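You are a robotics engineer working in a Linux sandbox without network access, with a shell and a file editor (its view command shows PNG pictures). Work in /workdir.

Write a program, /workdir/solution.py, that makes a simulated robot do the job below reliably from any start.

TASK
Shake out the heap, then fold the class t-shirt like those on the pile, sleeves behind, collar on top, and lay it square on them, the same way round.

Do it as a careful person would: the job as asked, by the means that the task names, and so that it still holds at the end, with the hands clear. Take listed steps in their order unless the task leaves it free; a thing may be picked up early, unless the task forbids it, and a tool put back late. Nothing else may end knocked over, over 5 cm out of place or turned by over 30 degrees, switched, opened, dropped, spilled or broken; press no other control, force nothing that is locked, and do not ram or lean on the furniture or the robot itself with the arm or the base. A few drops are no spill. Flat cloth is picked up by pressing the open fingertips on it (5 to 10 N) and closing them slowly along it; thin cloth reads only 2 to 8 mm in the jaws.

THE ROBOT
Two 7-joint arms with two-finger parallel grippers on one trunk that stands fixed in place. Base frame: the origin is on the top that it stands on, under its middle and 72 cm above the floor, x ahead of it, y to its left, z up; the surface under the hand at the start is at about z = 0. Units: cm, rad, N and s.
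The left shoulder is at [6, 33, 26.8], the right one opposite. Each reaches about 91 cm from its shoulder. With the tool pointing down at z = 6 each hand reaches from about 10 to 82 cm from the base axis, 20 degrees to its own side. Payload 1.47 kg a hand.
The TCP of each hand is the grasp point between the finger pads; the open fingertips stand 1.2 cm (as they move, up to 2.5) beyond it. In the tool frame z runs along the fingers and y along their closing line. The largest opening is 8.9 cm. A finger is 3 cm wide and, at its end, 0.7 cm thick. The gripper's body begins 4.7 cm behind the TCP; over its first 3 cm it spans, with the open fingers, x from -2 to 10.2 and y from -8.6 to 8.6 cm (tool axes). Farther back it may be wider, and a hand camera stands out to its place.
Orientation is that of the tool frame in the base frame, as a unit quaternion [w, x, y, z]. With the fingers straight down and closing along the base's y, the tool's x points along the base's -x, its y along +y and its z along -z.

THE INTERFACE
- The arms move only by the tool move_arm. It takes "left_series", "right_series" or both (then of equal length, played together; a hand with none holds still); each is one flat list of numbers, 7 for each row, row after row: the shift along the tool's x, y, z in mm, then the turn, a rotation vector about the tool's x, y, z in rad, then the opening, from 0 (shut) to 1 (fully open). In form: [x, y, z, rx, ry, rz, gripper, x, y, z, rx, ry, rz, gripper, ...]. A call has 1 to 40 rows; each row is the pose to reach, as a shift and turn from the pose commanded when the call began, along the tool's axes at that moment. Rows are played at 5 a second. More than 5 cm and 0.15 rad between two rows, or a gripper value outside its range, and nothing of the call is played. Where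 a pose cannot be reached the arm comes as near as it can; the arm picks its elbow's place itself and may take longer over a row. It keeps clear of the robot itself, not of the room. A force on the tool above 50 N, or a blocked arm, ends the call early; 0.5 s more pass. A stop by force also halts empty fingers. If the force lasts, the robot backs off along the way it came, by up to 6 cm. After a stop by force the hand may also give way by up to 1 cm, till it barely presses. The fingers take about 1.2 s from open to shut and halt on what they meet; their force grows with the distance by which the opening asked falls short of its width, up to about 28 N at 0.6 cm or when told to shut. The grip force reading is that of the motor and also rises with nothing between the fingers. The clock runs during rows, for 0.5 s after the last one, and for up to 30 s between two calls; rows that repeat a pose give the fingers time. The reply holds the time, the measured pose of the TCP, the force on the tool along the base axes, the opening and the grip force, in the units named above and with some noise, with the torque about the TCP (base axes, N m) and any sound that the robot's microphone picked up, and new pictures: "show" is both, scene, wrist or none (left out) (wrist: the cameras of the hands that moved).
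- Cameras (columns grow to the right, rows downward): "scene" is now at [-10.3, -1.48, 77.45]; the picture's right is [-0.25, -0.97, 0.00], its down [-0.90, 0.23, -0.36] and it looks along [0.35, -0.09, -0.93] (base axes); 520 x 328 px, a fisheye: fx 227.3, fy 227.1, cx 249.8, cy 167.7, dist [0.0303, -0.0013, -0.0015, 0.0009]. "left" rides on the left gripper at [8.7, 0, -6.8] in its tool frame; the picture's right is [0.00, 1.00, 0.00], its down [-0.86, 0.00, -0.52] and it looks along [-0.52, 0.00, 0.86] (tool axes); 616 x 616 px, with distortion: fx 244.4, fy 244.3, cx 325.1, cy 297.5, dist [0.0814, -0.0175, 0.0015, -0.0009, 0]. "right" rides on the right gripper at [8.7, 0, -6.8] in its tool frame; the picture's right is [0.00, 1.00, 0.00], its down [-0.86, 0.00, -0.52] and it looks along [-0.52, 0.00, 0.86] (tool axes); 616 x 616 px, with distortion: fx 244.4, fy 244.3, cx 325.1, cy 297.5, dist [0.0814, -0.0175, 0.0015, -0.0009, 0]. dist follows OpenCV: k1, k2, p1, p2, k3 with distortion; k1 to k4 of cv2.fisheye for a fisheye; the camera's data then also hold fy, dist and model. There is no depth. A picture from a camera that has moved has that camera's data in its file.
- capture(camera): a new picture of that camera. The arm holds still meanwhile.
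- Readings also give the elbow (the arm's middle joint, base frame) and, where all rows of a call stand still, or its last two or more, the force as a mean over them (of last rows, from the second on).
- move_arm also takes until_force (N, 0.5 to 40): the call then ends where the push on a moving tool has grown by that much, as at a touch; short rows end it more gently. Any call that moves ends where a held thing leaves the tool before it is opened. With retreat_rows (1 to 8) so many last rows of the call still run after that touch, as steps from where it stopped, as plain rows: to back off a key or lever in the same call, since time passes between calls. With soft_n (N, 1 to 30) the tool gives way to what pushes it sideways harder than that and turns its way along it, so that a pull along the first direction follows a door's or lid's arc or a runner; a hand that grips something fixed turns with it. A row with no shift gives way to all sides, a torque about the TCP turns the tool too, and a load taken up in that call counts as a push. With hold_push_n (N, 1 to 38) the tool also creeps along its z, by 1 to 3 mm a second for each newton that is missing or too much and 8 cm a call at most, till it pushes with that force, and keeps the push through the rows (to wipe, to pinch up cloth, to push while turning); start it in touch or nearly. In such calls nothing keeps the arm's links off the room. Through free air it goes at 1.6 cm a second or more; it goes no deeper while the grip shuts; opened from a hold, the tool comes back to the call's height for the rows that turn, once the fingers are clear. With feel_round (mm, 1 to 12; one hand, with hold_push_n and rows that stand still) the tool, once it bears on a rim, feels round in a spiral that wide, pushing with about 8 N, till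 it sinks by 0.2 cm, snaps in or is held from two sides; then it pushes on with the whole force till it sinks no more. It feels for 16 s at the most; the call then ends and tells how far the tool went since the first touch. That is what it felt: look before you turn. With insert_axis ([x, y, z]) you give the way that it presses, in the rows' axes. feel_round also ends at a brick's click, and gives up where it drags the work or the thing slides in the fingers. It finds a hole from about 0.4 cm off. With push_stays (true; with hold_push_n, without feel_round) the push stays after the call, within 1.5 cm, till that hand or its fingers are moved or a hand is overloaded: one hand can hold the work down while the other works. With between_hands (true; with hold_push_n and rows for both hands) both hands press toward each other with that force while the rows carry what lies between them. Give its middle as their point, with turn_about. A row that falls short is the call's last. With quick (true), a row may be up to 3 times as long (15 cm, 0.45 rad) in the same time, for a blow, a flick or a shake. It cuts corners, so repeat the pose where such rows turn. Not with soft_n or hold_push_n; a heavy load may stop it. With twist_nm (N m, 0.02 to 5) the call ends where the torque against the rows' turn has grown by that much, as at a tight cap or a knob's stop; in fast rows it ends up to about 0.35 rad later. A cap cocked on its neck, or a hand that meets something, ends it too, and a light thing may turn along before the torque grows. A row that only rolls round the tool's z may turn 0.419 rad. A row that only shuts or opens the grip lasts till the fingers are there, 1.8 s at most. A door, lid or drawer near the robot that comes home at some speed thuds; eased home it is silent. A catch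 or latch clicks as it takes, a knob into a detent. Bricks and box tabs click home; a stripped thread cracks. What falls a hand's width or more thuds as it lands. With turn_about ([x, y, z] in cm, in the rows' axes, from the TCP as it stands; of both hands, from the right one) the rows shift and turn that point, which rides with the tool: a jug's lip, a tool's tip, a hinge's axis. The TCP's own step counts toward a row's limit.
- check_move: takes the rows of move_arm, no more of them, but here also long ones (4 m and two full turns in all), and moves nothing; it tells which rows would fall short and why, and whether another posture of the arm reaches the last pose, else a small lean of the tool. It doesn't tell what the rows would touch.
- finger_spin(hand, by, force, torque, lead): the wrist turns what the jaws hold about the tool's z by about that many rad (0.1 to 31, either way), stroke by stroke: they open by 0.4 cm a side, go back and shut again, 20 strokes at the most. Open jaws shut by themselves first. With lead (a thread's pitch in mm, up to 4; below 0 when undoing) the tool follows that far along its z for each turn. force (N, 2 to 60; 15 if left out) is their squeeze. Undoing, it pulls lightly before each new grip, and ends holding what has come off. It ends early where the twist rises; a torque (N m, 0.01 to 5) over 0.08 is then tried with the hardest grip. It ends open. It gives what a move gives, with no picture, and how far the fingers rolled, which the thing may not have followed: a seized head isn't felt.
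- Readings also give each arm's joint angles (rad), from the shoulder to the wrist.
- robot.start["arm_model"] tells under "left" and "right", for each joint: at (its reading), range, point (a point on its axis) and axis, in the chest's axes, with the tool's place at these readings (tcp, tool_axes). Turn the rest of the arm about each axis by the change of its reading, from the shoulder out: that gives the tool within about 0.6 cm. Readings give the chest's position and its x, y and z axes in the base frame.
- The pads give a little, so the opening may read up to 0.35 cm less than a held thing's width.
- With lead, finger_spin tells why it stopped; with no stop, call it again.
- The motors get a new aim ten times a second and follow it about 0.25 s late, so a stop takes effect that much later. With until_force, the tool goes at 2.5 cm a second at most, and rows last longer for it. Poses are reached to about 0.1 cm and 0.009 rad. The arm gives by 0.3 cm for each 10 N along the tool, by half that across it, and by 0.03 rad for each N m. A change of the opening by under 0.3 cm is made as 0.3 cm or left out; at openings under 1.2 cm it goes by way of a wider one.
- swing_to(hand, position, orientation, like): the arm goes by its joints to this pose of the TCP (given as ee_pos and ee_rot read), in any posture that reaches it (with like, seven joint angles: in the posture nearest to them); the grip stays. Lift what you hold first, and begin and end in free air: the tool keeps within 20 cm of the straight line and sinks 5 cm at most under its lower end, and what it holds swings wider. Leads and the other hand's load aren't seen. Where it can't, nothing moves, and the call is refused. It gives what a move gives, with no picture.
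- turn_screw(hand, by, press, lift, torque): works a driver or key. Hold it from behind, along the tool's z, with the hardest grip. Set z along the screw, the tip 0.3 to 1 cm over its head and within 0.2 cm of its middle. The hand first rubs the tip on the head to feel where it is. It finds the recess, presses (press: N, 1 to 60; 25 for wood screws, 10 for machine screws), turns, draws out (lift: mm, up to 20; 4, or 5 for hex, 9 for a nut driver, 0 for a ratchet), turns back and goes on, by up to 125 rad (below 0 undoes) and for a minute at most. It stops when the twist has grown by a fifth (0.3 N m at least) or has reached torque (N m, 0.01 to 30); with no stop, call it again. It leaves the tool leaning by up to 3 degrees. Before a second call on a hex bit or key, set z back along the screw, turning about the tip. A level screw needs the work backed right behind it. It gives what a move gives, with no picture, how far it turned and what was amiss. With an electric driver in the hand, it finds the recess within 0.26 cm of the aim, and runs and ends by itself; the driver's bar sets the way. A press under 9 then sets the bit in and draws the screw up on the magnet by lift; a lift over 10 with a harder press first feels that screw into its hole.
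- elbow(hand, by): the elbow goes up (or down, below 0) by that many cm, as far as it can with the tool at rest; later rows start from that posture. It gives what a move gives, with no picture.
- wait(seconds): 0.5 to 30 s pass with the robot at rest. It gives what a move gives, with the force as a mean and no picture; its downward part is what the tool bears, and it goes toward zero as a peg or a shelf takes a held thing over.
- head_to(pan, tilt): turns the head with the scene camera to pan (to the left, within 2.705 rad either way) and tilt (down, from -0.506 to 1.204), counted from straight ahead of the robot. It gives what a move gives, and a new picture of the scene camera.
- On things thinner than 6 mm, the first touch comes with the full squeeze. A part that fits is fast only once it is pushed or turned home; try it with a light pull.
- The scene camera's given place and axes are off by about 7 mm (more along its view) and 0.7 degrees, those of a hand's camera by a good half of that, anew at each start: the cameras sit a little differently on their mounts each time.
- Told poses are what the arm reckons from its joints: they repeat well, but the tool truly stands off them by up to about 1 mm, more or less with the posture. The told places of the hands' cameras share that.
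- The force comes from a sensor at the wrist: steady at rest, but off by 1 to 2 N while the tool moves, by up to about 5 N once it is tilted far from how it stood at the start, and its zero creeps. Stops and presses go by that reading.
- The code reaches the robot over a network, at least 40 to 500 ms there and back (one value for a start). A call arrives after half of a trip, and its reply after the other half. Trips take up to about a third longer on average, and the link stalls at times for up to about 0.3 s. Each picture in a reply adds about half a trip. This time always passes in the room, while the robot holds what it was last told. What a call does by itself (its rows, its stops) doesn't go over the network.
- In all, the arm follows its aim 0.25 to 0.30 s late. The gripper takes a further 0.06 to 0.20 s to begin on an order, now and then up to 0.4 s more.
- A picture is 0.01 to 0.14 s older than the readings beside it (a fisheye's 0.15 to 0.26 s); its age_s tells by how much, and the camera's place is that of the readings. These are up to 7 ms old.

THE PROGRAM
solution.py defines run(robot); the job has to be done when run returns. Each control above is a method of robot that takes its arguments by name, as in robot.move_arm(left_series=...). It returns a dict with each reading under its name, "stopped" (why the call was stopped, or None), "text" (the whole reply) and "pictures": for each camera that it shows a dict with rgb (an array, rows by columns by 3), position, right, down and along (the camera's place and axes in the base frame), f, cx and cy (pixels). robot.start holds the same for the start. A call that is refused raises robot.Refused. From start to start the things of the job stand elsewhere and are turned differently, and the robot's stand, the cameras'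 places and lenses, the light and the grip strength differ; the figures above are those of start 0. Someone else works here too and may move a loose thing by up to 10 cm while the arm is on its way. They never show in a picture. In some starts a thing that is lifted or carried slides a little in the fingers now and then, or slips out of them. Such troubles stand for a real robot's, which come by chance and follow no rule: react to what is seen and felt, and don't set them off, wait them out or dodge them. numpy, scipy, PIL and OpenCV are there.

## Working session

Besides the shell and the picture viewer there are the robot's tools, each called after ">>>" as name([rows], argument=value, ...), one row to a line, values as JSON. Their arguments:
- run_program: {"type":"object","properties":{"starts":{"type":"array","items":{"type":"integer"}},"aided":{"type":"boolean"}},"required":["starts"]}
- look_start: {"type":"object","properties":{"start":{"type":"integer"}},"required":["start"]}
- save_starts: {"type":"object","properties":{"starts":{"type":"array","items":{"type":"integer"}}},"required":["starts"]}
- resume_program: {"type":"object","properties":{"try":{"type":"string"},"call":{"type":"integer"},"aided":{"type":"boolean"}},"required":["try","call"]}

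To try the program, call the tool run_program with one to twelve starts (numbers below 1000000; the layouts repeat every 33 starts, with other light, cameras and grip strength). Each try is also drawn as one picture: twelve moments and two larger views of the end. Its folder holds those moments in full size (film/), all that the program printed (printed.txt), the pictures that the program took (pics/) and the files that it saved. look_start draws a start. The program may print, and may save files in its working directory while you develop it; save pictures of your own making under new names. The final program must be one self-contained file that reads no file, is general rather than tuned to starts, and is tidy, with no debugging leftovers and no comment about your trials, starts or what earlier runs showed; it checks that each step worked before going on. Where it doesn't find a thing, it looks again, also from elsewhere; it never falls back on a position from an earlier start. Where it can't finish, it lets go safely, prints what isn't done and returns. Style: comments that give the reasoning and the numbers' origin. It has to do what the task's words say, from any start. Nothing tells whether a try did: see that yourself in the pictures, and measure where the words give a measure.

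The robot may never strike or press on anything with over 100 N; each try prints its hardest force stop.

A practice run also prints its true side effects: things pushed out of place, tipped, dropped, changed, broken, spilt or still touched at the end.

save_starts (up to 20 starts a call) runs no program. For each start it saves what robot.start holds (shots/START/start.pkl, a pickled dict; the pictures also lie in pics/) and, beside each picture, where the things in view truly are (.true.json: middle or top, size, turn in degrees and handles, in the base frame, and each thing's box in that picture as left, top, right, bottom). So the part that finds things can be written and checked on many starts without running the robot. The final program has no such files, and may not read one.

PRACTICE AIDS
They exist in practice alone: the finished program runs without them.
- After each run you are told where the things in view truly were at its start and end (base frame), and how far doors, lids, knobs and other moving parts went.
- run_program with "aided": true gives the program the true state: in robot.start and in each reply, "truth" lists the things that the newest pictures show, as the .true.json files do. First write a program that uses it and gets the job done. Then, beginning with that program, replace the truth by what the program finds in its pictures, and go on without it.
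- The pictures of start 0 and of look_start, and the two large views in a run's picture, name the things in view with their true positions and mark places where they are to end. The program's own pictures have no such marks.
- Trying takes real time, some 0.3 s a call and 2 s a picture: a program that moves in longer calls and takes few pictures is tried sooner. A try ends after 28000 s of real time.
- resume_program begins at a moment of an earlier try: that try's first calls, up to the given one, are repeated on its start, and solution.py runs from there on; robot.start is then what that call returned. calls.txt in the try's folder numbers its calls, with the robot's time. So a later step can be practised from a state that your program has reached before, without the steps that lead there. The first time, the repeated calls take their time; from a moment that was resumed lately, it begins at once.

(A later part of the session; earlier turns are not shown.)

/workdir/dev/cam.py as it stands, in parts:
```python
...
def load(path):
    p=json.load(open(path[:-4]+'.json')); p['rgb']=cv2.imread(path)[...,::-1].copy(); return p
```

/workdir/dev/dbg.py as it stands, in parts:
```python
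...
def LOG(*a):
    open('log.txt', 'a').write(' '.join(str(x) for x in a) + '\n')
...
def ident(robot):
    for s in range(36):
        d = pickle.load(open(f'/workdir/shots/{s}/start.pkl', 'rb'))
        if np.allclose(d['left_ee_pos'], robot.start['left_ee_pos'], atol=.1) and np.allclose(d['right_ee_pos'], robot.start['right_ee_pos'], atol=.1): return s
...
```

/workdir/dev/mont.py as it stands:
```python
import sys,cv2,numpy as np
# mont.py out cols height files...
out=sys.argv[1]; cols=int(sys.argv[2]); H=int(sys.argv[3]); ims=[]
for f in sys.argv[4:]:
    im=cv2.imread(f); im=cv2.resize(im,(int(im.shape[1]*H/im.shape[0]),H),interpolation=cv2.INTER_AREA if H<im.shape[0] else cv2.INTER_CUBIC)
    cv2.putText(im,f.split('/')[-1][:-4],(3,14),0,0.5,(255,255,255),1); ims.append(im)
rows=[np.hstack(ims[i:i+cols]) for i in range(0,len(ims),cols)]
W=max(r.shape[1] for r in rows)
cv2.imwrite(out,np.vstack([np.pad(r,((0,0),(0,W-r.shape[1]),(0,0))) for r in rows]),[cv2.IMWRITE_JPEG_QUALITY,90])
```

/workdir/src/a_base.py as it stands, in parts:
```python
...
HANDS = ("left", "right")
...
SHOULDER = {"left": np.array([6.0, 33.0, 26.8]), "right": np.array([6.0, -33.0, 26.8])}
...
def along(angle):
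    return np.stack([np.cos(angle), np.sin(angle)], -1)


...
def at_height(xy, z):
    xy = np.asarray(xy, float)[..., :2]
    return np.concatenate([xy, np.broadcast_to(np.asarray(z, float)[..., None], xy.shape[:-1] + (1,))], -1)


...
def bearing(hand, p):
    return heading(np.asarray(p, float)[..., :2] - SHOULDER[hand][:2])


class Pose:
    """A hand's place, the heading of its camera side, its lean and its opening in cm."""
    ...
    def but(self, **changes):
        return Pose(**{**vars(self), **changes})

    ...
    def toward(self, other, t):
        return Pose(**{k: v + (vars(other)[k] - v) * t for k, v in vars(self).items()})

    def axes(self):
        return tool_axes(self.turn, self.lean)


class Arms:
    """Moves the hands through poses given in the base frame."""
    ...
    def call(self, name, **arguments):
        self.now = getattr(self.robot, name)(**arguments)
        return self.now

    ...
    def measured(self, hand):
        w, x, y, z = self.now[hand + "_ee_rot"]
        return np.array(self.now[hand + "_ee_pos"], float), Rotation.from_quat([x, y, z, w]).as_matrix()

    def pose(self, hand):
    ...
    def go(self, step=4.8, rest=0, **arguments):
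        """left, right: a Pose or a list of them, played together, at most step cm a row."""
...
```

```bash
cd /workdir && grep -H "stopped\|held" runs/007_start*/log.txt runs/006_start*/log.txt | sed 's/q[-0-9.,]*//g' | cut -c1-230; python -c "
import pickle,numpy as np
d=pickle.load(open('shots/1/start.pkl','rb'))
for h in ('left','right'): print(np.round(d['arm_model'][h]['range'],2).tolist())
"; cd dev; python kin.py | head -40; cd ..; python dev/mont.py v/a.jpg 3 520 $(for s in 3 5 6 8 10 12; do ls runs/007_start$s/pics/*_right.png | tail -1; done)
```

```text
runs/007_start10/log.txt:8 [171 t=27.6] drag<run L 36.0,24.0,35.0 w3.0 F0  R 36.3,-20.1,13.1 w0.36 F4  stopped in row 14 (right hand): the force on the tool passed its limit at 50 N (the readings are from after the stop); the comm
runs/007_start10/log.txt:13 [294 t=48.2] drag<run L 36.0,24.0,35.0 w3.0 F0  R 36.4,-20.1,13.0 w0.31 F5  stopped in row 14 (right hand): the force on the tool passed its limit at 50 N (the readings are from after the stop); the com
runs/007_start10/log.txt:held {'right': np.int64(3), 'left': np.int64(2)}
runs/007_start10/log.txt:19 [481 t=70.5] run<<module> L 17.3,9.6,18.1 w0.55 F-1  R 44.2,-17.4,18.9 w0.31 F4  stopped in row 10 (right hand): the force on the tool passed its limit at 50 N (the readings are from after the stop); th
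runs/007_start12/log.txt:held {'right': np.int64(3), 'left': np.int64(2)}
runs/007_start13/log.txt:held {'right': np.int64(3), 'left': np.int64(1)}
runs/007_start13/log.txt:17 [428 t=52.9] run<<module> L 24.4,-0.1,11.6 w0.19 F0  R 40.5,-27.3,12.2 w0.31 F0  stopped in row 9 (right hand): the force on the tool passed its limit at 52 N (the readings are from after the stop); the
runs/007_start13/log.txt:22 [556 t=66.4] run<<module> L 20.9,13.0,45.8 w0.25 F-0  R 47.6,-13.8,45.9 w0.0 F-0  stopped in row 11 (right hand): the held thing left the tool; the commanded pose is now the measured one 
runs/007_start18/log.txt:7 [139 t=22.4] drag<run L 36.0,24.1,35.1 w2.97 F1  R 32.1,10.2,31.0 w0.4 F-2  stopped in row 7 (right hand): the force on the tool passed its limit at 50 N (the readings are from after the stop) (hand on t
runs/007_start18/log.txt:held {'right': np.int64(3), 'left': np.int64(2)}
runs/007_start3/log.txt:held {'right': np.int64(3), 'left': np.int64(1)}
runs/007_start3/log.txt:17 [372 t=51.0] run<<module> L 22.7,0.5,11.3 w0.2 F-2  R 40.4,-27.2,11.7 w0.32 F0  stopped in row 9 (right hand): the force on the tool passed its limit at 50 N (the readings are from after the stop); the c
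runs/007_start4/log.txt:held {'right': np.int64(3), 'left': np.int64(2)}
runs/007_start4/log.txt:19 [531 t=60.4] run<<module> L 13.6,6.0,35.8 w0.68 F-0  R 40.9,-21.2,35.9 w0.0 F0  stopped in row 5 (right hand): the held thing left the tool; the commanded pose is now the measured one 
runs/007_start5/log.txt:held {'right': np.int64(3), 'left': np.int64(1)}
runs/007_start5/log.txt:17 [414 t=52.4] run<<module> L 20.0,5.8,12.1 w0.24 F-2  R 40.1,-27.7,12.3 w0.32 F0  stopped in row 9 (right hand): the force on the tool passed its limit at 50 N (the readings are from after the stop); the 
runs/007_start6/log.txt:8 [173 t=25.4] drag<run L 36.0,24.0,35.0 w3.0 F-0  R 37.4,-23.0,9.2 w0.4 F-0  stopped in row 15 (right hand): the force on the tool passed its limit at 50 N (the readings are from after the stop); the comma
runs/007_start6/log.txt:13 [297 t=44.0] drag<run L 36.0,24.0,35.0 w3.0 F-0  R 37.6,-22.9,9.2 w0.33 F-0  stopped in row 15 (right hand): the force on the tool passed its limit at 50 N (the readings are from after the stop); the com
runs/007_start6/log.txt:held {'right': np.int64(3), 'left': np.int64(2)}
runs/007_start6/log.txt:19 [478 t=63.9] run<<module> L 20.4,12.9,12.4 w0.29 F-3  R 47.4,-14.8,12.7 w0.36 F1  stopped in row 12 (right hand): the force on the tool passed its limit at 50 N (the readings are from after the stop); th
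runs/007_start8/log.txt:8 [164 t=25.7] drag<run L 36.0,24.0,35.0 w2.95 F-0  R 37.6,-22.8,8.9 w0.4 F-0  stopped in row 15 (right hand): the force on the tool passed its limit at 50 N (the readings are from after the stop); the comm
runs/007_start8/log.txt:13 [355 t=49.6] drag<run L 36.0,24.0,35.0 w2.95 F-0  R 37.5,-23.1,8.8 w0.36 F-0  stopped in row 15 (right hand): the force on the tool passed its limit at 50 N (the readings are from after the stop); the co
runs/007_start8/log.txt:held {'right': np.int64(3), 'left': np.int64(2)}
runs/007_start8/log.txt:19 [580 t=70.3] run<<module> L 20.3,12.6,12.4 w0.36 F-0  R 47.3,-14.7,12.6 w0.36 F0  stopped in row 12 (right hand): the force on the tool passed its limit at 50 N (the readings are from after the stop); th
runs/007_start9/log.txt:held {'right': np.int64(3), 'left': np.int64(1)}
runs/007_start9/log.txt:17 [408 t=54.8] run<<module> L 20.5,6.5,10.9 w0.27 F0  R 40.7,-26.9,11.3 w0.32 F-0  stopped in row 9 (right hand): the force on the tool passed its limit at 50 N (the readings are from after the stop); the 
runs/007_start9/log.txt:21 [561 t=69.5] run<<module> L 26.4,-3.0,15.3 w0.0 F0  R 44.0,-26.9,23.7 w0.32 F-0  stopped in row 4 (left hand): the held thing left the tool; the commanded pose is now the measured one 
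runs/006_start10/log.txt:10 [193 t=27.3] go l 46.1,0.9,58.9 w0.0 F0.8,-0.1,-1.6  r 32.9,-4.2,74.9 w8.52 F-0.3,0.4,0.5  stopped in row 1 (left hand): the held thing left the tool; the commanded pose is now the measured one
runs/006_start10/log.txt:13 [225 t=37.6] go l 33.0,-4.0,85.0 w0.0 F0.8,-0.2,-1.6  r 40.0,-17.0,28.4 w8.88 F-0.2,0.8,0.5  stopped in row 7 (right hand): the arm was blocked (forearm on something outside); the commanded pose is now 
runs/006_start10/log.txt:14 [227 t=39.1] go l 32.9,-4.0,85.0 w0.0 F0.9,-0.4,-1.8  r 40.2,-16.0,27.6 w8.28 F-0.4,0.5,0.6  stopped in row 3 (right hand): the arm was blocked; the commanded pose is now the measured one
runs/006_start10/log.txt:16 [235 t=42.8] go l 32.1,-3.4,83.5 w0.0 F0.0,0.0,-1.2  r 38.9,-14.9,28.6 w0.0 F-0.2,0.3,0.3  stopped in row 2 (right hand): the arm was blocked; the commanded pose is now the measured one
runs/006_start10/log.txt:   held own [[33.0, 4.9, 0.2], [37.3, -3.2, 0.1], [60.9, 0.6, 0.9], [58.8, 1.2, -5.2]] neck [45.3, -1.8, 1.8] open 0.32 top 5.2
runs/006_start10/log.txt:17 [239 t=45.6] go l 29.6,-2.5,77.8 w0.0 F1.0,-0.4,-1.4  r 39.2,-15.9,28.7 w0.0 F-0.2,0.2,0.5  stopped in row 3 (right hand): the arm was blocked (forearm on something outside); the commanded pose is now t
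runs/006_start10/log.txt:19 [245 t=48.9] go l 28.9,-2.4,76.5 w0.0 F0.4,-0.5,-1.5  r 39.2,-15.9,28.6 w0.0 F-0.4,0.2,0.3  stopped in row 2 (right hand): the arm was blocked (forearm on something outside); the commanded pose is now t
runs/006_start10/log.txt:20 [248 t=50.0] go l 28.8,-2.0,75.5 w0.0 F0.8,-0.4,-2.0  r 39.4,-16.1,27.9 w0.0 F-0.3,0.3,0.3  stopped in row 2 (right hand): the arm was blocked (forearm on something outside); the commanded pose is now t
runs/006_start10/log.txt:21 [255 t=51.2] go l 28.8,-1.8,74.4 w0.0 F2.0,-0.2,-1.6  r 39.6,-16.1,27.3 w0.0 F-0.4,0.6,-0.2  stopped in row 2 (right hand): the arm was blocked (forearm on something outside); the commanded pose is now 
runs/006_start12/log.txt:16 [390 t=47.7] go l 16.4,8.4,53.9 w0.0 F0.1,0.0,-0.2  r 42.3,-16.1,53.2 w0.31 F-0.3,0.0,-0.7  stopped in row 14 (left hand): the held thing left the tool; the commanded pose is now the measured one
runs/006_start12/log.txt:   held own [[40.1, -13.9, 11.4], [48.6, -14.0, 10.8], [49.9, -18.2, 29.3], [36.8, -13.8, 31.4]] neck [42.7, -15.4, 48.7] open 0.1 top 53.1
runs/006_start13/log.txt:   held own [[17.7, 9.3, 46.2], [26.6, -1.2, 27.2], [43.3, -17.9, 49.7], [15.1, 10.6, 48.3]] neck [29.4, -2.4, 37.5] open 0.24 top 53.0
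runs/006_start15/log.txt:15 [395 t=41.0] go l 19.6,6.6,58.6 w0.0 F0.1,-0.3,0.4  r 40.5,-13.2,57.4 w0.8 F0.5,0.6,-0.2  stopped in row 12 (left hand): the held thing left the tool; the commanded pose is now the measured one
runs/006_start15/log.txt:   held own [[38.3, -12.7, 40.5], [37.3, -20.1, 30.3], [38.4, -11.5, 58.1], [32.6, -15.1, 55.8]] neck [39.9, -14.1, 54.0] open 0.15 top 62.4
runs/006_start16/log.txt:   held own [[45.5, -22.3, 34.0], [42.6, -14.1, 34.7], [17.9, -0.8, 45.2], [43.2, -17.9, 48.9]] neck [22.5, -3.5, 44.3] open 0.2 top 50.6
runs/006_start18/log.txt:   held own [[33.7, -9.0, 42.5], [39.0, -11.8, 44.0], [43.9, -18.5, 47.3], [18.2, 7.7, 47.1]] neck [28.3, 0.8, 42.7] open 0.21 top 53.2
runs/006_start3/log.txt:   held own [[31.6, -7.9, 25.5], [44.6, -19.2, 45.7], [42.3, -16.9, 47.6], [15.9, 9.6, 47.8]] neck [33.2, -1.9, 37.3] open 0.26 top 53.5
runs/006_start4/log.txt:   held own [[49.8, -20.5, 30.3], [48.6, -20.5, 39.9], [34.7, -7.2, 44.2], [41.3, -15.6, 47.8]] neck [18.8, 6.8, 49.0] open 0.16 top 52.9
runs/006_start4/log.txt:20 [438 t=50.1] go l 13.9,10.1,16.8 w0.0 F-0.1,-0.1,-0.2  r 43.8,-18.6,16.0 w0.47 F-0.9,-0.6,-0.2  stopped in row 4 (left hand): the held thing left the tool; the commanded pose is now the measured one
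runs/006_start5/log.txt:   held own [[16.3, 9.8, 46.6], [29.5, 1.8, 28.0], [43.4, -18.0, 50.3], [15.0, 10.5, 48.4]] neck [35.1, 2.4, 40.4] open 0.3 top 53.3
runs/006_start6/log.txt:   held own [[46.9, -17.5, 27.4], [49.1, -21.2, 38.9], [30.5, -2.9, 39.2], [23.6, -2.3, 23.2]] neck [19.9, 7.7, 46.3] open 0.15 top 51.4
runs/006_start8/log.txt:   held own [[35.8, -13.0, 12.4], [17.6, 10.7, 16.9], [15.9, 9.6, 47.5], [42.6, -17.0, 48.2]] neck [33.5, -4.6, 36.7] open 0.2 top 51.1
runs/006_start9/log.txt:   held own [[31.6, -14.5, 47.3], [43.5, -17.8, 48.1], [43.3, -17.8, 49.7], [15.0, 10.7, 49.0]] neck [23.2, -10.9, 44.3] open 0.3 top 52.8
[[-3.05, 3.05], [-2.02, 2.06], [-3.05, 3.05], [-0.05, 3.16], [-3.05, 3.05], [-1.66, 3.11], [-3.05, 3.05]]
[[-3.05, 3.05], [-2.02, 2.06], [-3.05, 3.05], [-0.05, 3.16], [-3.05, 3.05], [-1.66, 3.11], [-3.05, 3.05]]
left [ -4.09  33.   115.03] 
 [[-1.  0.  0.]
 [-0. -1.  0.]
 [ 0.  0.  1.]] 
 [[  6.    33.    26.8    0.     0.    -1.  ]
 [  6.    33.    26.8    0.     1.     0.  ]
 [  6.01  33.    56.11   0.    -0.    -1.  ]
 [ 11.25  33.    56.1    0.     1.    -0.  ]
 [  3.5   33.    90.35  -0.    -0.    -1.  ]
 [  3.5   33.    90.35  -0.     1.    -0.  ]
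 [ -4.1   33.   100.05  -0.    -0.    -1.  ]]
[[-3.05 -2.02 -3.05 -0.05 -3.05 -1.66 -3.05]
 [ 3.05  2.06  3.05  3.16  3.05  3.11  3.05]]
right [ -4.09 -33.01 115.04] 
 [[-1. -0.  0.]
 [ 0. -1. -0.]
 [ 0. -0.  1.]] 
 [[  6.   -33.    26.8    0.     0.     1.  ]
 [  6.   -33.    26.8    0.     1.     0.  ]
 [  6.   -33.    56.11   0.     0.     1.  ]
 [ 11.24 -33.    56.1    0.     1.     0.  ]
 [  3.5  -33.    90.36   0.    -0.     1.  ]
 [  3.5  -33.    90.36   0.     1.     0.  ]
 [ -4.09 -33.01 100.06   0.    -0.     1.  ]]
[[-3.05 -2.02 -3.05 -0.05 -3.05 -1.66 -3.05]
 [ 3.05  2.06  3.05  3.16  3.05  3.11  3.05]]
(array([23.3 ,  1.74,  4.17]), array([[-1.,  0., -0.],
       [ 0.,  1., -0.],
       [ 0., -0., -1.]]))
(array([36.02, 30.01, 34.96]), array([[ 0.03, -0.98, -0.2 ],
       [ 0.19,  0.2 , -0.96],
       [ 0.98, -0.  ,  0.19]]))
```

View /workdir/v/a.jpg

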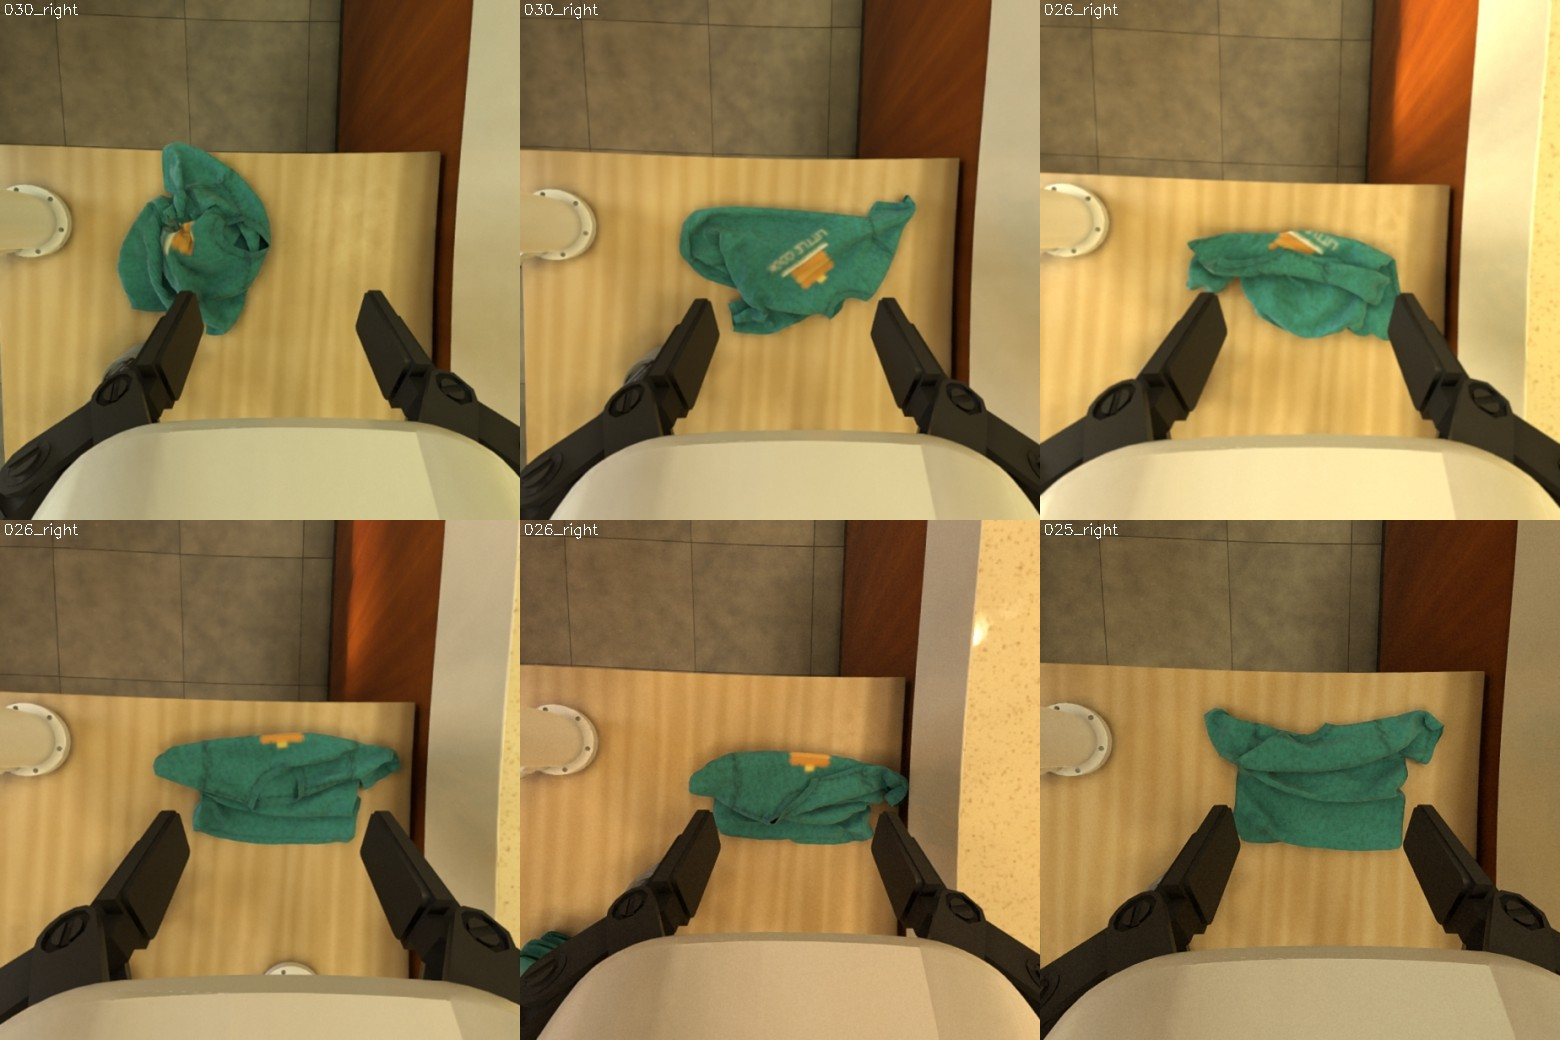

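```bash
cd /workdir && cat > dev/e8.py <<'EOF'
def polar_way(hand, a, b):
    S = SHOULDER[hand][:2]; t0, t1 = bearing(hand, a.p), bearing(hand, b.p)
    r0, r1 = np.linalg.norm(a.p[:2] - S), np.linalg.norm(b.p[:2] - S)
    side = 1 if hand == 'right' else -1
    way = []
    n = int(abs(t1 - t0) / .13) + 2
    for s in np.linspace(0, 1, n)[1:]:
        t = t0 + (t1 - t0) * s; r = r0 + (r1 - r0) * s
        if s < 1 and 1.0 < side * t < 2.35: r = min(r, 19 / np.sin(side * t))
        q = a.toward(b, s); way.append(q.but(p=at_height(S + along(t) * r, q.p[2])))
    return way
def run(robot):
    a = Arms(robot); sid = ident(robot)
    for pan in (0, 2.2, -2.2): a.call('head_to', pan=pan, tilt=1.2)
    tr = {}
    a.go(**{h: [a.pose(h).but(p=at_height(a.pose(h).p, 46)), Pose(at_height(SHOULDER[h][:2] + along(s * .5) * 26, 46), 0, opening=3)] for h, s in (('left', 1), ('right', -1))}, quick=True, step=9)
    for h in HANDS: a.call('elbow', hand=h, by=20)
    for pan in (-2.2, 2.2, 0):
        a.call('head_to', pan=pan, tilt=1.2)
        for t in a.now['truth']: tr[t['name'] + str(round(t['centre'][2]) if 'fold' in t['name'] else '')] = t
    LOG(tr)
    pile = max([t for t in tr.values() if 'fold' in t['name']], key=lambda t: t['centre'][2]); heap = [t for t in tr.values() if 'teal' in t['name']][0]
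    c = np.array(heap['centre']); b = bearing('right', c)
    a.go(right=polar_way('right', a.pose('right'), Pose(at_height(c, 36), b, opening=3)), quick=True, step=9, rest=1, show='wrist')
    c = np.array(pile['centre']); b = bearing('right', c)
    a.go(right=a.pose('right').but(turn=a.pose('right').turn + 1.5), quick=True, step=9, rest=1, show='wrist')
    a.go(right=polar_way('right', a.pose('right'), Pose(at_height(c, 32), b + 1.5, opening=3)), quick=True, step=9, rest=1, show='wrist')
    a.go(right=a.pose('right').but(turn=b + 1.5 - np.pi), quick=True, step=9, rest=1, show='wrist')
    if c[0] < 0 and sid % 2:
        a.go(right=a.pose('right').but(turn=b + 1.5), quick=True, step=9)
        a.go(right=polar_way('right', a.pose('right'), Pose([30, -18, 36], 0, opening=3)), quick=True, step=9)
        a.go(left=Pose([30, 12, 36], 0, opening=3), quick=True, step=9)
        def check(tag, ways):
            s = {}
            for h, w in ways.items():
                p, ax = a.measured(h); n = []
                for q in w: n += [*(10 * ax.T @ (q.p - p)), *Rotation.from_matrix(ax.T @ q.axes()).as_rotvec(), .3]
                s[h + '_series'] = [float(x) for x in n]
            try: t = robot.check_move(**s)['text']
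            except robot.Refused as e: t = 'REF ' + str(e)
            LOG('check', tag, t.replace('\n', ' | ')[:500])
        for ang in (1.57, 2.36, 3.14, 0):
          for name, tl, tr_ in (('out', ang, ang - np.pi), ('fwd', ang - 1.57, ang - 1.57)):
            m = np.array([32, -6])
            check(f'ang {ang} {name} rows=30..11', {'left': [Pose(at_height(m + along(ang) * d / 2, 4), tl) for d in range(30, 10, -1)], 'right': [Pose(at_height(m - along(ang) * d / 2, 4), tr_) for d in range(30, 10, -1)]})
EOF
cat src/a_base.py dev/dbg.py dev/e8.py > solution.py
```

```text
(no output)
```

>>> run_program(starts=[0,2,7,11,14,28,1,10,6,17,20,25], aided=true)

```text
start 0: the program crashed; ended at 20 s after 9 calls; force stops 0; side effects: none; picture: runs/008_start0/film.png
truly, at the start (base frame, cm): teal class t-shirt middle [43.2, -37.4, 3.2], its own corners (two of the hem, then the upper outer ends) [[49.1, -32.0, 0.1], [44.0, -37.2, 0.1], [33.1, -32.9, 0.1], [52.3, -39.9, 0.1]], the middle of its top edge [35.3, -40.9, 0.5], 21% lying open; folded class t-shirt middle [29.6, -9.4, 5.2], turned 141.0 degrees; folded class t-shirt middle [29.7, -9.9, 3.1], turned 142.0 degrees; folded class t-shirt middle [29.1, -9.9, 1.0], turned 140.0 degrees
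truly, at the end (base frame, cm): teal class t-shirt middle [43.2, -37.4, 3.2], its own corners (two of the hem, then the upper outer ends) [[49.1, -32.0, 0.1], [44.0, -37.2, 0.1], [33.1, -32.9, 0.1], [52.3, -39.9, 0.1]], the middle of its top edge [35.3, -40.9, 0.5], 21% lying open
Traceback (most recent call last):
  File "solution.py", line 218, in run
    pile = max([t for t in tr.values() if 'fold' in t['name']], key=lambda t: t['centre'][2]); heap = [t for t in tr.values() if 'teal' in t['name']][0]
ValueError: max() iterable argument is empty

start 2: the program crashed; ended at 21 s after 9 calls; force stops 0; side effects: none; picture: runs/008_start2/film.png
truly, at the start (base frame, cm): teal class t-shirt middle [39.4, -45.2, 3.2], its own corners (two of the hem, then the upper outer ends) [[43.9, -38.6, 0.1], [40.1, -44.8, 0.1], [28.5, -43.0, 0.1], [48.8, -45.6, 0.1]], the middle of its top edge [32.4, -50.4, 0.5], 21% lying open; folded class t-shirt middle [29.7, -10.8, 5.2], turned 143.0 degrees; folded class t-shirt middle [29.9, -11.3, 3.1], turned 143.0 degrees; folded class t-shirt middle [29.3, -11.4, 1.0], turned 142.0 degrees
truly, at the end (base frame, cm): teal class t-shirt middle [39.4, -45.2, 3.2], its own corners (two of the hem, then the upper outer ends) [[43.9, -38.6, 0.1], [40.1, -44.8, 0.1], [28.5, -43.0, 0.1], [48.8, -45.6, 0.1]], the middle of its top edge [32.4, -50.4, 0.5], 21% lying open
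Traceback (most recent call last):
  File "solution.py", line 218, in run
    pile = max([t for t in tr.values() if 'fold' in t['name']], key=lambda t: t['centre'][2]); heap = [t for t in tr.values() if 'teal' in t['name']][0]
ValueError: max() iterable argument is empty

start 7: the program crashed; ended at 23 s after 9 calls; force stops 0; side effects: none; picture: runs/008_start7/film.png
truly, at the start (base frame, cm): teal class t-shirt middle [36.9, -43.7, 3.2], its own corners (two of the hem, then the upper outer ends) [[41.4, -37.1, 0.1], [37.6, -43.3, 0.1], [26.1, -41.5, 0.1], [46.4, -44.0, 0.1]], the middle of its top edge [30.0, -48.9, 0.5], 20% lying open; folded class t-shirt middle [33.3, -6.2, 5.2], turned 124.0 degrees; folded class t-shirt middle [32.8, -5.7, 3.1], turned 124.0 degrees; folded class t-shirt middle [32.4, -5.7, 1.0], turned 123.0 degrees
truly, at the end (base frame, cm): teal class t-shirt middle [36.9, -43.7, 3.2], its own corners (two of the hem, then the upper outer ends) [[41.4, -37.1, 0.1], [37.6, -43.3, 0.1], [26.1, -41.5, 0.1], [46.4, -44.0, 0.1]], the middle of its top edge [30.0, -48.9, 0.5], 20% lying open
Traceback (most recent call last):
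  File "solution.py", line 218, in run
    pile = max([t for t in tr.values() if 'fold' in t['name']], key=lambda t: t['centre'][2]); heap = [t for t in tr.values() if 'teal' in t['name']][0]
ValueError: max() iterable argument is empty

start 11: the program ran to its end; ended at 28 s after 13 calls; force stops 1, the hardest at 84 N; side effects: none; picture: runs/008_start11/film.png
truly, at the start (base frame, cm): teal class t-shirt middle [41.8, -46.4, 3.2], its own corners (two of the hem, then the upper outer ends) [[48.6, -42.3, 0.1], [42.6, -46.4, 0.1], [32.8, -40.1, 0.1], [50.3, -50.6, 0.1]], the middle of its top edge [33.4, -48.4, 0.5], 20% lying open; folded class t-shirt middle [32.5, -5.8, 5.2], turned 127.0 degrees; folded class t-shirt middle [32.0, -5.4, 3.1], turned 127.0 degrees; folded class t-shirt middle [31.4, -5.3, 1.0], turned 126.0 degrees
truly, at the end (base frame, cm): teal class t-shirt middle [41.8, -46.4, 3.2], its own corners (two of the hem, then the upper outer ends) [[48.6, -42.3, 0.1], [42.6, -46.4, 0.1], [32.8, -40.1, 0.1], [50.3, -50.6, 0.1]], the middle of its top edge [33.4, -48.4, 0.5], 20% lying open; folded class t-shirt middle [32.5, -5.8, 5.2], turned 127.0 degrees; folded class t-shirt middle [32.0, -5.4, 3.1], turned 127.0 degrees; folded class t-shirt middle [31.4, -5.3, 1.0], turned 126.0 degrees

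start 14: the program crashed; ended at 22 s after 9 calls; force stops 0; side effects: none; picture: runs/008_start14/film.png
truly, at the start (base frame, cm): teal class t-shirt middle [41.9, -47.0, 3.2], its own corners (two of the hem, then the upper outer ends) [[48.0, -42.0, 0.1], [42.6, -46.9, 0.1], [32.1, -41.9, 0.1], [50.9, -50.0, 0.1]], the middle of its top edge [33.8, -50.1, 0.5], 21% lying open; folded class t-shirt middle [30.4, -9.6, 5.2], turned 134.0 degrees; folded class t-shirt middle [30.2, -9.7, 3.1], turned 135.0 degrees; folded class t-shirt middle [29.7, -9.6, 1.0], turned 133.0 degrees
truly, at the end (base frame, cm): teal class t-shirt middle [41.9, -47.0, 3.2], its own corners (two of the hem, then the upper outer ends) [[48.0, -42.0, 0.1], [42.6, -46.9, 0.1], [32.1, -41.9, 0.1], [50.9, -50.0, 0.1]], the middle of its top edge [33.8, -50.1, 0.5], 21% lying open
Traceback (most recent call last):
  File "solution.py", line 218, in run
    pile = max([t for t in tr.values() if 'fold' in t['name']], key=lambda t: t['centre'][2]); heap = [t for t in tr.values() if 'teal' in t['name']][0]
ValueError: max() iterable argument is empty

start 28: the program crashed; ended at 20 s after 9 calls; force stops 0; side effects: none; picture: runs/008_start28/film.png
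truly, at the start (base frame, cm): teal class t-shirt middle [38.0, -44.2, 3.2], its own corners (two of the hem, then the upper outer ends) [[43.9, -38.9, 0.1], [38.7, -44.0, 0.1], [28.0, -39.5, 0.1], [47.1, -46.8, 0.1]], the middle of its top edge [30.0, -47.6, 0.5], 21% lying open; folded class t-shirt middle [25.8, -6.6, 5.2], turned 113.0 degrees; folded class t-shirt middle [25.9, -6.5, 3.1], turned 114.0 degrees; folded class t-shirt middle [25.5, -6.4, 1.0], turned 113.0 degrees
truly, at the end (base frame, cm): teal class t-shirt middle [38.0, -44.2, 3.2], its own corners (two of the hem, then the upper outer ends) [[43.9, -38.9, 0.1], [38.7, -44.0, 0.1], [28.0, -39.5, 0.1], [47.1, -46.8, 0.1]], the middle of its top edge [30.0, -47.6, 0.5], 21% lying open
Traceback (most recent call last):
  File "solution.py", line 218, in run
    pile = max([t for t in tr.values() if 'fold' in t['name']], key=lambda t: t['centre'][2]); heap = [t for t in tr.values() if 'teal' in t['name']][0]
ValueError: max() iterable argument is empty

start 1: the program crashed; ended at 21 s after 9 calls; force stops 0; side effects: none; picture: runs/008_start1/film.png
truly, at the start (base frame, cm): teal class t-shirt middle [20.2, 1.6, 3.2], its own corners (two of the hem, then the upper outer ends) [[14.1, 6.7, 0.1], [20.0, 2.3, 0.1], [17.2, -9.0, 0.1], [21.4, 11.0, 0.1]], the middle of its top edge [24.9, -5.7, 0.5], 21% lying open
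truly, at the end (base frame, cm): teal class t-shirt middle [20.2, 1.6, 3.2], its own corners (two of the hem, then the upper outer ends) [[14.1, 6.7, 0.1], [20.0, 2.3, 0.1], [17.2, -9.0, 0.1], [21.4, 11.0, 0.1]], the middle of its top edge [24.9, -5.7, 0.5], 21% lying open
Traceback (most recent call last):
  File "solution.py", line 218, in run
    pile = max([t for t in tr.values() if 'fold' in t['name']], key=lambda t: t['centre'][2]); heap = [t for t in tr.values() if 'teal' in t['name']][0]
ValueError: max() iterable argument is empty

start 10: the program crashed; ended at 23 s after 9 calls; force stops 0; side effects: none; picture: runs/008_start10/film.png
truly, at the start (base frame, cm): teal class t-shirt middle [16.6, 11.2, 3.2], its own corners (two of the hem, then the upper outer ends) [[9.7, 15.2, 0.1], [16.2, 11.9, 0.1], [15.3, 0.3, 0.1], [16.3, 20.7, 0.1]], the middle of its top edge [22.3, 4.7, 0.5], 21% lying open
truly, at the end (base frame, cm): teal class t-shirt middle [16.6, 11.2, 3.2], its own corners (two of the hem, then the upper outer ends) [[9.7, 15.2, 0.1], [16.2, 11.9, 0.1], [15.3, 0.3, 0.1], [16.3, 20.7, 0.1]], the middle of its top edge [22.3, 4.7, 0.5], 21% lying open
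Traceback (most recent call last):
  File "solution.py", line 218, in run
    pile = max([t for t in tr.values() if 'fold' in t['name']], key=lambda t: t['centre'][2]); heap = [t for t in tr.values() if 'teal' in t['name']][0]
ValueError: max() iterable argument is empty

start 6: the program crashed; ended at 20 s after 9 calls; force stops 0; side effects: none; picture: runs/008_start6/film.png
truly, at the start (base frame, cm): teal class t-shirt middle [19.7, 10.1, 3.2], its own corners (two of the hem, then the upper outer ends) [[13.1, 14.5, 0.1], [19.4, 10.8, 0.1], [17.6, -0.8, 0.1], [20.0, 19.6, 0.1]], the middle of its top edge [25.0, 3.2, 0.5], 20% lying open
truly, at the end (base frame, cm): teal class t-shirt middle [19.7, 10.1, 3.2], its own corners (two of the hem, then the upper outer ends) [[13.1, 14.5, 0.1], [19.4, 10.8, 0.1], [17.6, -0.8, 0.1], [20.0, 19.6, 0.1]], the middle of its top edge [25.0, 3.2, 0.5], 20% lying open
Traceback (most recent call last):
  File "solution.py", line 218, in run
    pile = max([t for t in tr.values() if 'fold' in t['name']], key=lambda t: t['centre'][2]); heap = [t for t in tr.values() if 'teal' in t['name']][0]
ValueError: max() iterable argument is empty

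start 17: the program crashed; ended at 22 s after 9 calls; force stops 0; side effects: none; picture: runs/008_start17/film.png
truly, at the start (base frame, cm): teal class t-shirt middle [17.2, 8.6, 3.2], its own corners (two of the hem, then the upper outer ends) [[11.1, 13.7, 0.1], [16.9, 9.3, 0.1], [14.1, -2.0, 0.1], [18.4, 18.0, 0.1]], the middle of its top edge [21.8, 1.2, 0.5], 21% lying open
truly, at the end (base frame, cm): teal class t-shirt middle [17.2, 8.6, 3.2], its own corners (two of the hem, then the upper outer ends) [[11.1, 13.7, 0.1], [16.9, 9.3, 0.1], [14.1, -2.0, 0.1], [18.4, 18.0, 0.1]], the middle of its top edge [21.8, 1.2, 0.5], 21% lying open
Traceback (most recent call last):
  File "solution.py", line 218, in run
    pile = max([t for t in tr.values() if 'fold' in t['name']], key=lambda t: t['centre'][2]); heap = [t for t in tr.values() if 'teal' in t['name']][0]
ValueError: max() iterable argument is empty

start 20: the program crashed; ended at 27 s after 9 calls; force stops 0; side effects: none; picture: runs/008_start20/film.png
truly, at the start (base frame, cm): teal class t-shirt middle [22.9, 18.4, 3.2], its own corners (two of the hem, then the upper outer ends) [[16.9, 23.6, 0.1], [22.7, 19.2, 0.1], [19.7, 7.9, 0.1], [24.2, 27.8, 0.1]], the middle of its top edge [27.4, 11.0, 0.5], 21% lying open
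truly, at the end (base frame, cm): teal class t-shirt middle [22.9, 18.4, 3.2], its own corners (two of the hem, then the upper outer ends) [[16.9, 23.6, 0.1], [22.7, 19.2, 0.1], [19.7, 7.9, 0.1], [24.2, 27.8, 0.1]], the middle of its top edge [27.4, 11.0, 0.5], 21% lying open
Traceback (most recent call last):
  File "solution.py", line 218, in run
    pile = max([t for t in tr.values() if 'fold' in t['name']], key=lambda t: t['centre'][2]); heap = [t for t in tr.values() if 'teal' in t['name']][0]
ValueError: max() iterable argument is empty

start 25: the program crashed; ended at 24 s after 9 calls; force stops 0; side effects: none; picture: runs/008_start25/film.png
truly, at the start (base frame, cm): teal class t-shirt middle [21.9, 6.9, 3.2], its own corners (two of the hem, then the upper outer ends) [[15.8, 11.9, 0.1], [21.7, 7.6, 0.1], [18.9, -3.8, 0.1], [23.0, 16.3, 0.1]], the middle of its top edge [26.6, -0.5, 0.5], 21% lying open
truly, at the end (base frame, cm): teal class t-shirt middle [21.9, 6.9, 3.2], its own corners (two of the hem, then the upper outer ends) [[15.8, 11.9, 0.1], [21.7, 7.6, 0.1], [18.9, -3.8, 0.1], [23.0, 16.3, 0.1]], the middle of its top edge [26.6, -0.5, 0.5], 21% lying open
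Traceback (most recent call last):
  File "solution.py", line 218, in run
    pile = max([t for t in tr.values() if 'fold' in t['name']], key=lambda t: t['centre'][2]); heap = [t for t in tr.values() if 'teal' in t['name']][0]
ValueError: max() iterable argument is empty
```

```bash
cd /workdir && cut -c1-330 runs/008_start11/log.txt; cut -c1-400 runs/008_start0/log.txt | tail -7; ls runs/008_start0/pics
```

```text
1 [4 t=1.8] run<<module> L 45.4,-8.9,26.4 w8.88 F0 q0.7,0.3,0.1,1.5,-0.0,1.3,-2.3 R 42.7,-44.1,26.9 w8.88 F0 q-1.2,-0.4,0.7,2.2,0.3,1.3,2.6  
2 [7 t=4.3] run<<module> L 45.4,-8.9,26.4 w8.88 F0 q0.7,0.3,0.1,1.5,-0.0,1.3,-2.3 R 42.7,-44.1,26.9 w8.88 F0 q-1.2,-0.4,0.7,2.2,0.3,1.3,2.6  
3 [11 t=8.4] run<<module> L 45.4,-8.9,26.4 w8.88 F0 q0.7,0.3,0.1,1.5,-0.0,1.3,-2.3 R 42.7,-44.1,26.9 w8.88 F0 q-1.2,-0.4,0.7,2.2,0.3,1.3,2.6  
4 [13 t=10.1] run<<module> L 45.4,-8.8,43.8 w8.88 F0 q0.8,0.7,0.1,0.4,-0.1,2.0,-2.3 R 42.6,-44.1,46.0 w8.88 F0 q-1.2,-0.3,0.7,1.6,0.2,1.8,2.7  left hand out of reach, approached as far as the arm can: row 3 (row 3: the arm is stretched; short by 2.2 cm and 0.0 rad)
5 [14 t=11.3] run<<module> L 45.4,-8.8,43.7 w8.88 F0 q0.8,0.7,0.1,0.4,-0.1,2.0,-2.3 R 42.6,-44.1,46.0 w8.88 F0 q-1.2,-0.3,0.7,1.6,0.2,1.8,2.7  
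6 [15 t=12.6] run<<module> L 45.4,-8.8,43.7 w8.88 F0 q0.8,0.7,0.1,0.4,-0.1,2.0,-2.3 R 42.6,-44.1,46.0 w8.88 F0 q-0.7,-0.2,0.3,1.6,0.1,1.8,2.8  
7 [16 t=13.7] run<<module> L 45.4,-8.8,43.7 w8.88 F0 q0.8,0.7,0.1,0.4,-0.1,2.0,-2.3 R 42.6,-44.1,46.0 w8.88 F0 q-0.7,-0.2,0.3,1.6,0.1,1.8,2.8  
8 [20 t=17.8] run<<module> L 45.4,-8.8,43.7 w8.88 F0 q0.8,0.7,0.1,0.4,-0.1,2.0,-2.3 R 42.6,-44.1,46.0 w8.88 F0 q-0.7,-0.2,0.3,1.6,0.1,1.8,2.8  
9 [24 t=20.4] run<<module> L 45.4,-8.8,43.7 w8.88 F0 q0.8,0.7,0.1,0.4,-0.1,2.0,-2.3 R 42.6,-44.1,46.0 w8.88 F0 q-0.7,-0.2,0.3,1.6,0.1,1.8,2.8  
{'teal class t-shirt': {'name': 'teal class t-shirt', 'centre': [41.8, -46.4, 3.2], 'corners': [[52.8, -51.8, 0.3], [53.1, -46.1, 0.4], [32.0, -38.3, 0.8], [31.0, -47.2, 0.2]], 'top_z': 11.1, 'own_corners': [[48.6, -42.3, 0.1], [42.6, -46.4, 0.1], [32.8, -40.1, 0.1], [50.3, -50.6, 0.1]], 'lies_open': 0.2, 'neck': [33.4, -48.4, 0
10 [27 t=22.6] run<<module> L 45.4,-8.8,43.7 w8.88 F0 q0.8,0.7,0.1,0.4,-0.1,2.0,-2.3 R 41.9,-46.4,36.0 w2.99 F0 q-0.3,-0.3,-0.0,2.0,-0.0,1.5,0.0  
11 [30 t=24.3] run<<module> L 45.4,-8.8,43.7 w8.88 F0 q0.8,0.7,0.1,0.4,-0.1,2.0,-2.3 R 41.9,-46.4,36.0 w2.99 F0 q-0.1,-0.3,-0.2,2.0,-0.1,1.5,-1.4  
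12 [33 t=26.4] run<<module> L 45.4,-8.8,43.8 w8.88 F1 q0.8,0.7,0.1,0.4,-0.1,2.0,-2.3 R 41.4,-18.9,33.5 w2.99 F-1 q0.2,-0.3,0.1,2.1,0.1,1.4,-1.5  right hand out of reach, approached as far as the arm can: row 6 (row 6: the arm would meet the other arm; short by 1.4 cm and 0.035 rad)
13 [35 t=28.1] run<<module> L 48.2,-11.2,46.3 w8.88 F-6 q0.8,0.7,0.1,0.3,-0.1,1.9,-2.4 R 41.3,-17.9,34.2 w2.99 F0 q0.0,-0.4,0.4,2.1,-0.1,1.4,0.2 stopped in row 6 (left hand): the force on the tool passed its limit at 84 N (the readings are from after the stop) (hand on the other arm); the comma 
4 [9 t=10.5] run<<module> L 28.7,45.5,46.0 w2.96 F0 q-0.0,-0.7,-0.3,1.9,-0.2,1.9,-0.3 R 28.8,-45.4,46.0 w3.0 F-0 q-0.2,-0.6,-0.1,1.9,-0.1,1.9,-0.4  
5 [10 t=11.6] run<<module> L 28.8,45.5,46.0 w2.96 F0 q-0.3,-0.6,-0.1,1.9,-0.1,1.9,-0.4 R 28.8,-45.4,46.0 w3.0 F0 q-0.2,-0.6,-0.1,1.9,-0.1,1.9,-0.4  
6 [11 t=12.5] run<<module> L 28.8,45.5,46.0 w2.96 F0 q-0.3,-0.6,-0.1,1.9,-0.1,1.9,-0.4 R 28.8,-45.4,46.0 w3.0 F0 q-0.2,-0.6,-0.1,1.9,-0.1,1.9,-0.4  
7 [12 t=13.5] run<<module> L 28.8,45.5,46.0 w2.96 F-0 q-0.3,-0.6,-0.1,1.9,-0.1,1.9,-0.4 R 28.8,-45.4,46.0 w3.0 F0 q-0.2,-0.6,-0.1,1.9,-0.1,1.9,-0.4  
8 [15 t=17.6] run<<module> L 28.8,45.5,46.0 w2.96 F-0 q-0.3,-0.6,-0.1,1.9,-0.1,1.9,-0.4 R 28.8,-45.4,46.0 w3.0 F0 q-0.2,-0.6,-0.1,1.9,-0.1,1.9,-0.4  
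9 [17 t=20.1] run<<module> L 28.8,45.5,46.0 w2.96 F0 q-0.3,-0.6,-0.1,1.9,-0.1,1.9,-0.4 R 28.8,-45.4,46.0 w3.0 F0 q-0.2,-0.6,-0.1,1.9,-0.1,1.9,-0.4  
{'teal class t-shirt': {'name': 'teal class t-shirt', 'centre': [43.2, -37.4, 3.2], 'corners': [[55.0, -40.6, 0.3], [54.2, -34.9, 0.4], [32.0, -31.3, 0.8], [32.7, -40.3, 0.2]], 'top_z': 11.1, 'own_corners': [[49.1, -32.0, 0.1], [44.0, -37.2, 0.1], [33.1, -32.9, 0.1], [52.3, -39.9, 0.1]], 'lies_open': 0.21, 'neck': [35.3, -40.9, 0.5]}}
000_left.json
000_left.png
000_right.json
000_right.png
000_scene.json
000_scene.png
001_scene.json
001_scene.png
002_scene.json
002_scene.png
003_scene.json
003_scene.png
007_scene.json
007_scene.png
008_scene.json
008_scene.png
009_scene.json
009_scene.png
```

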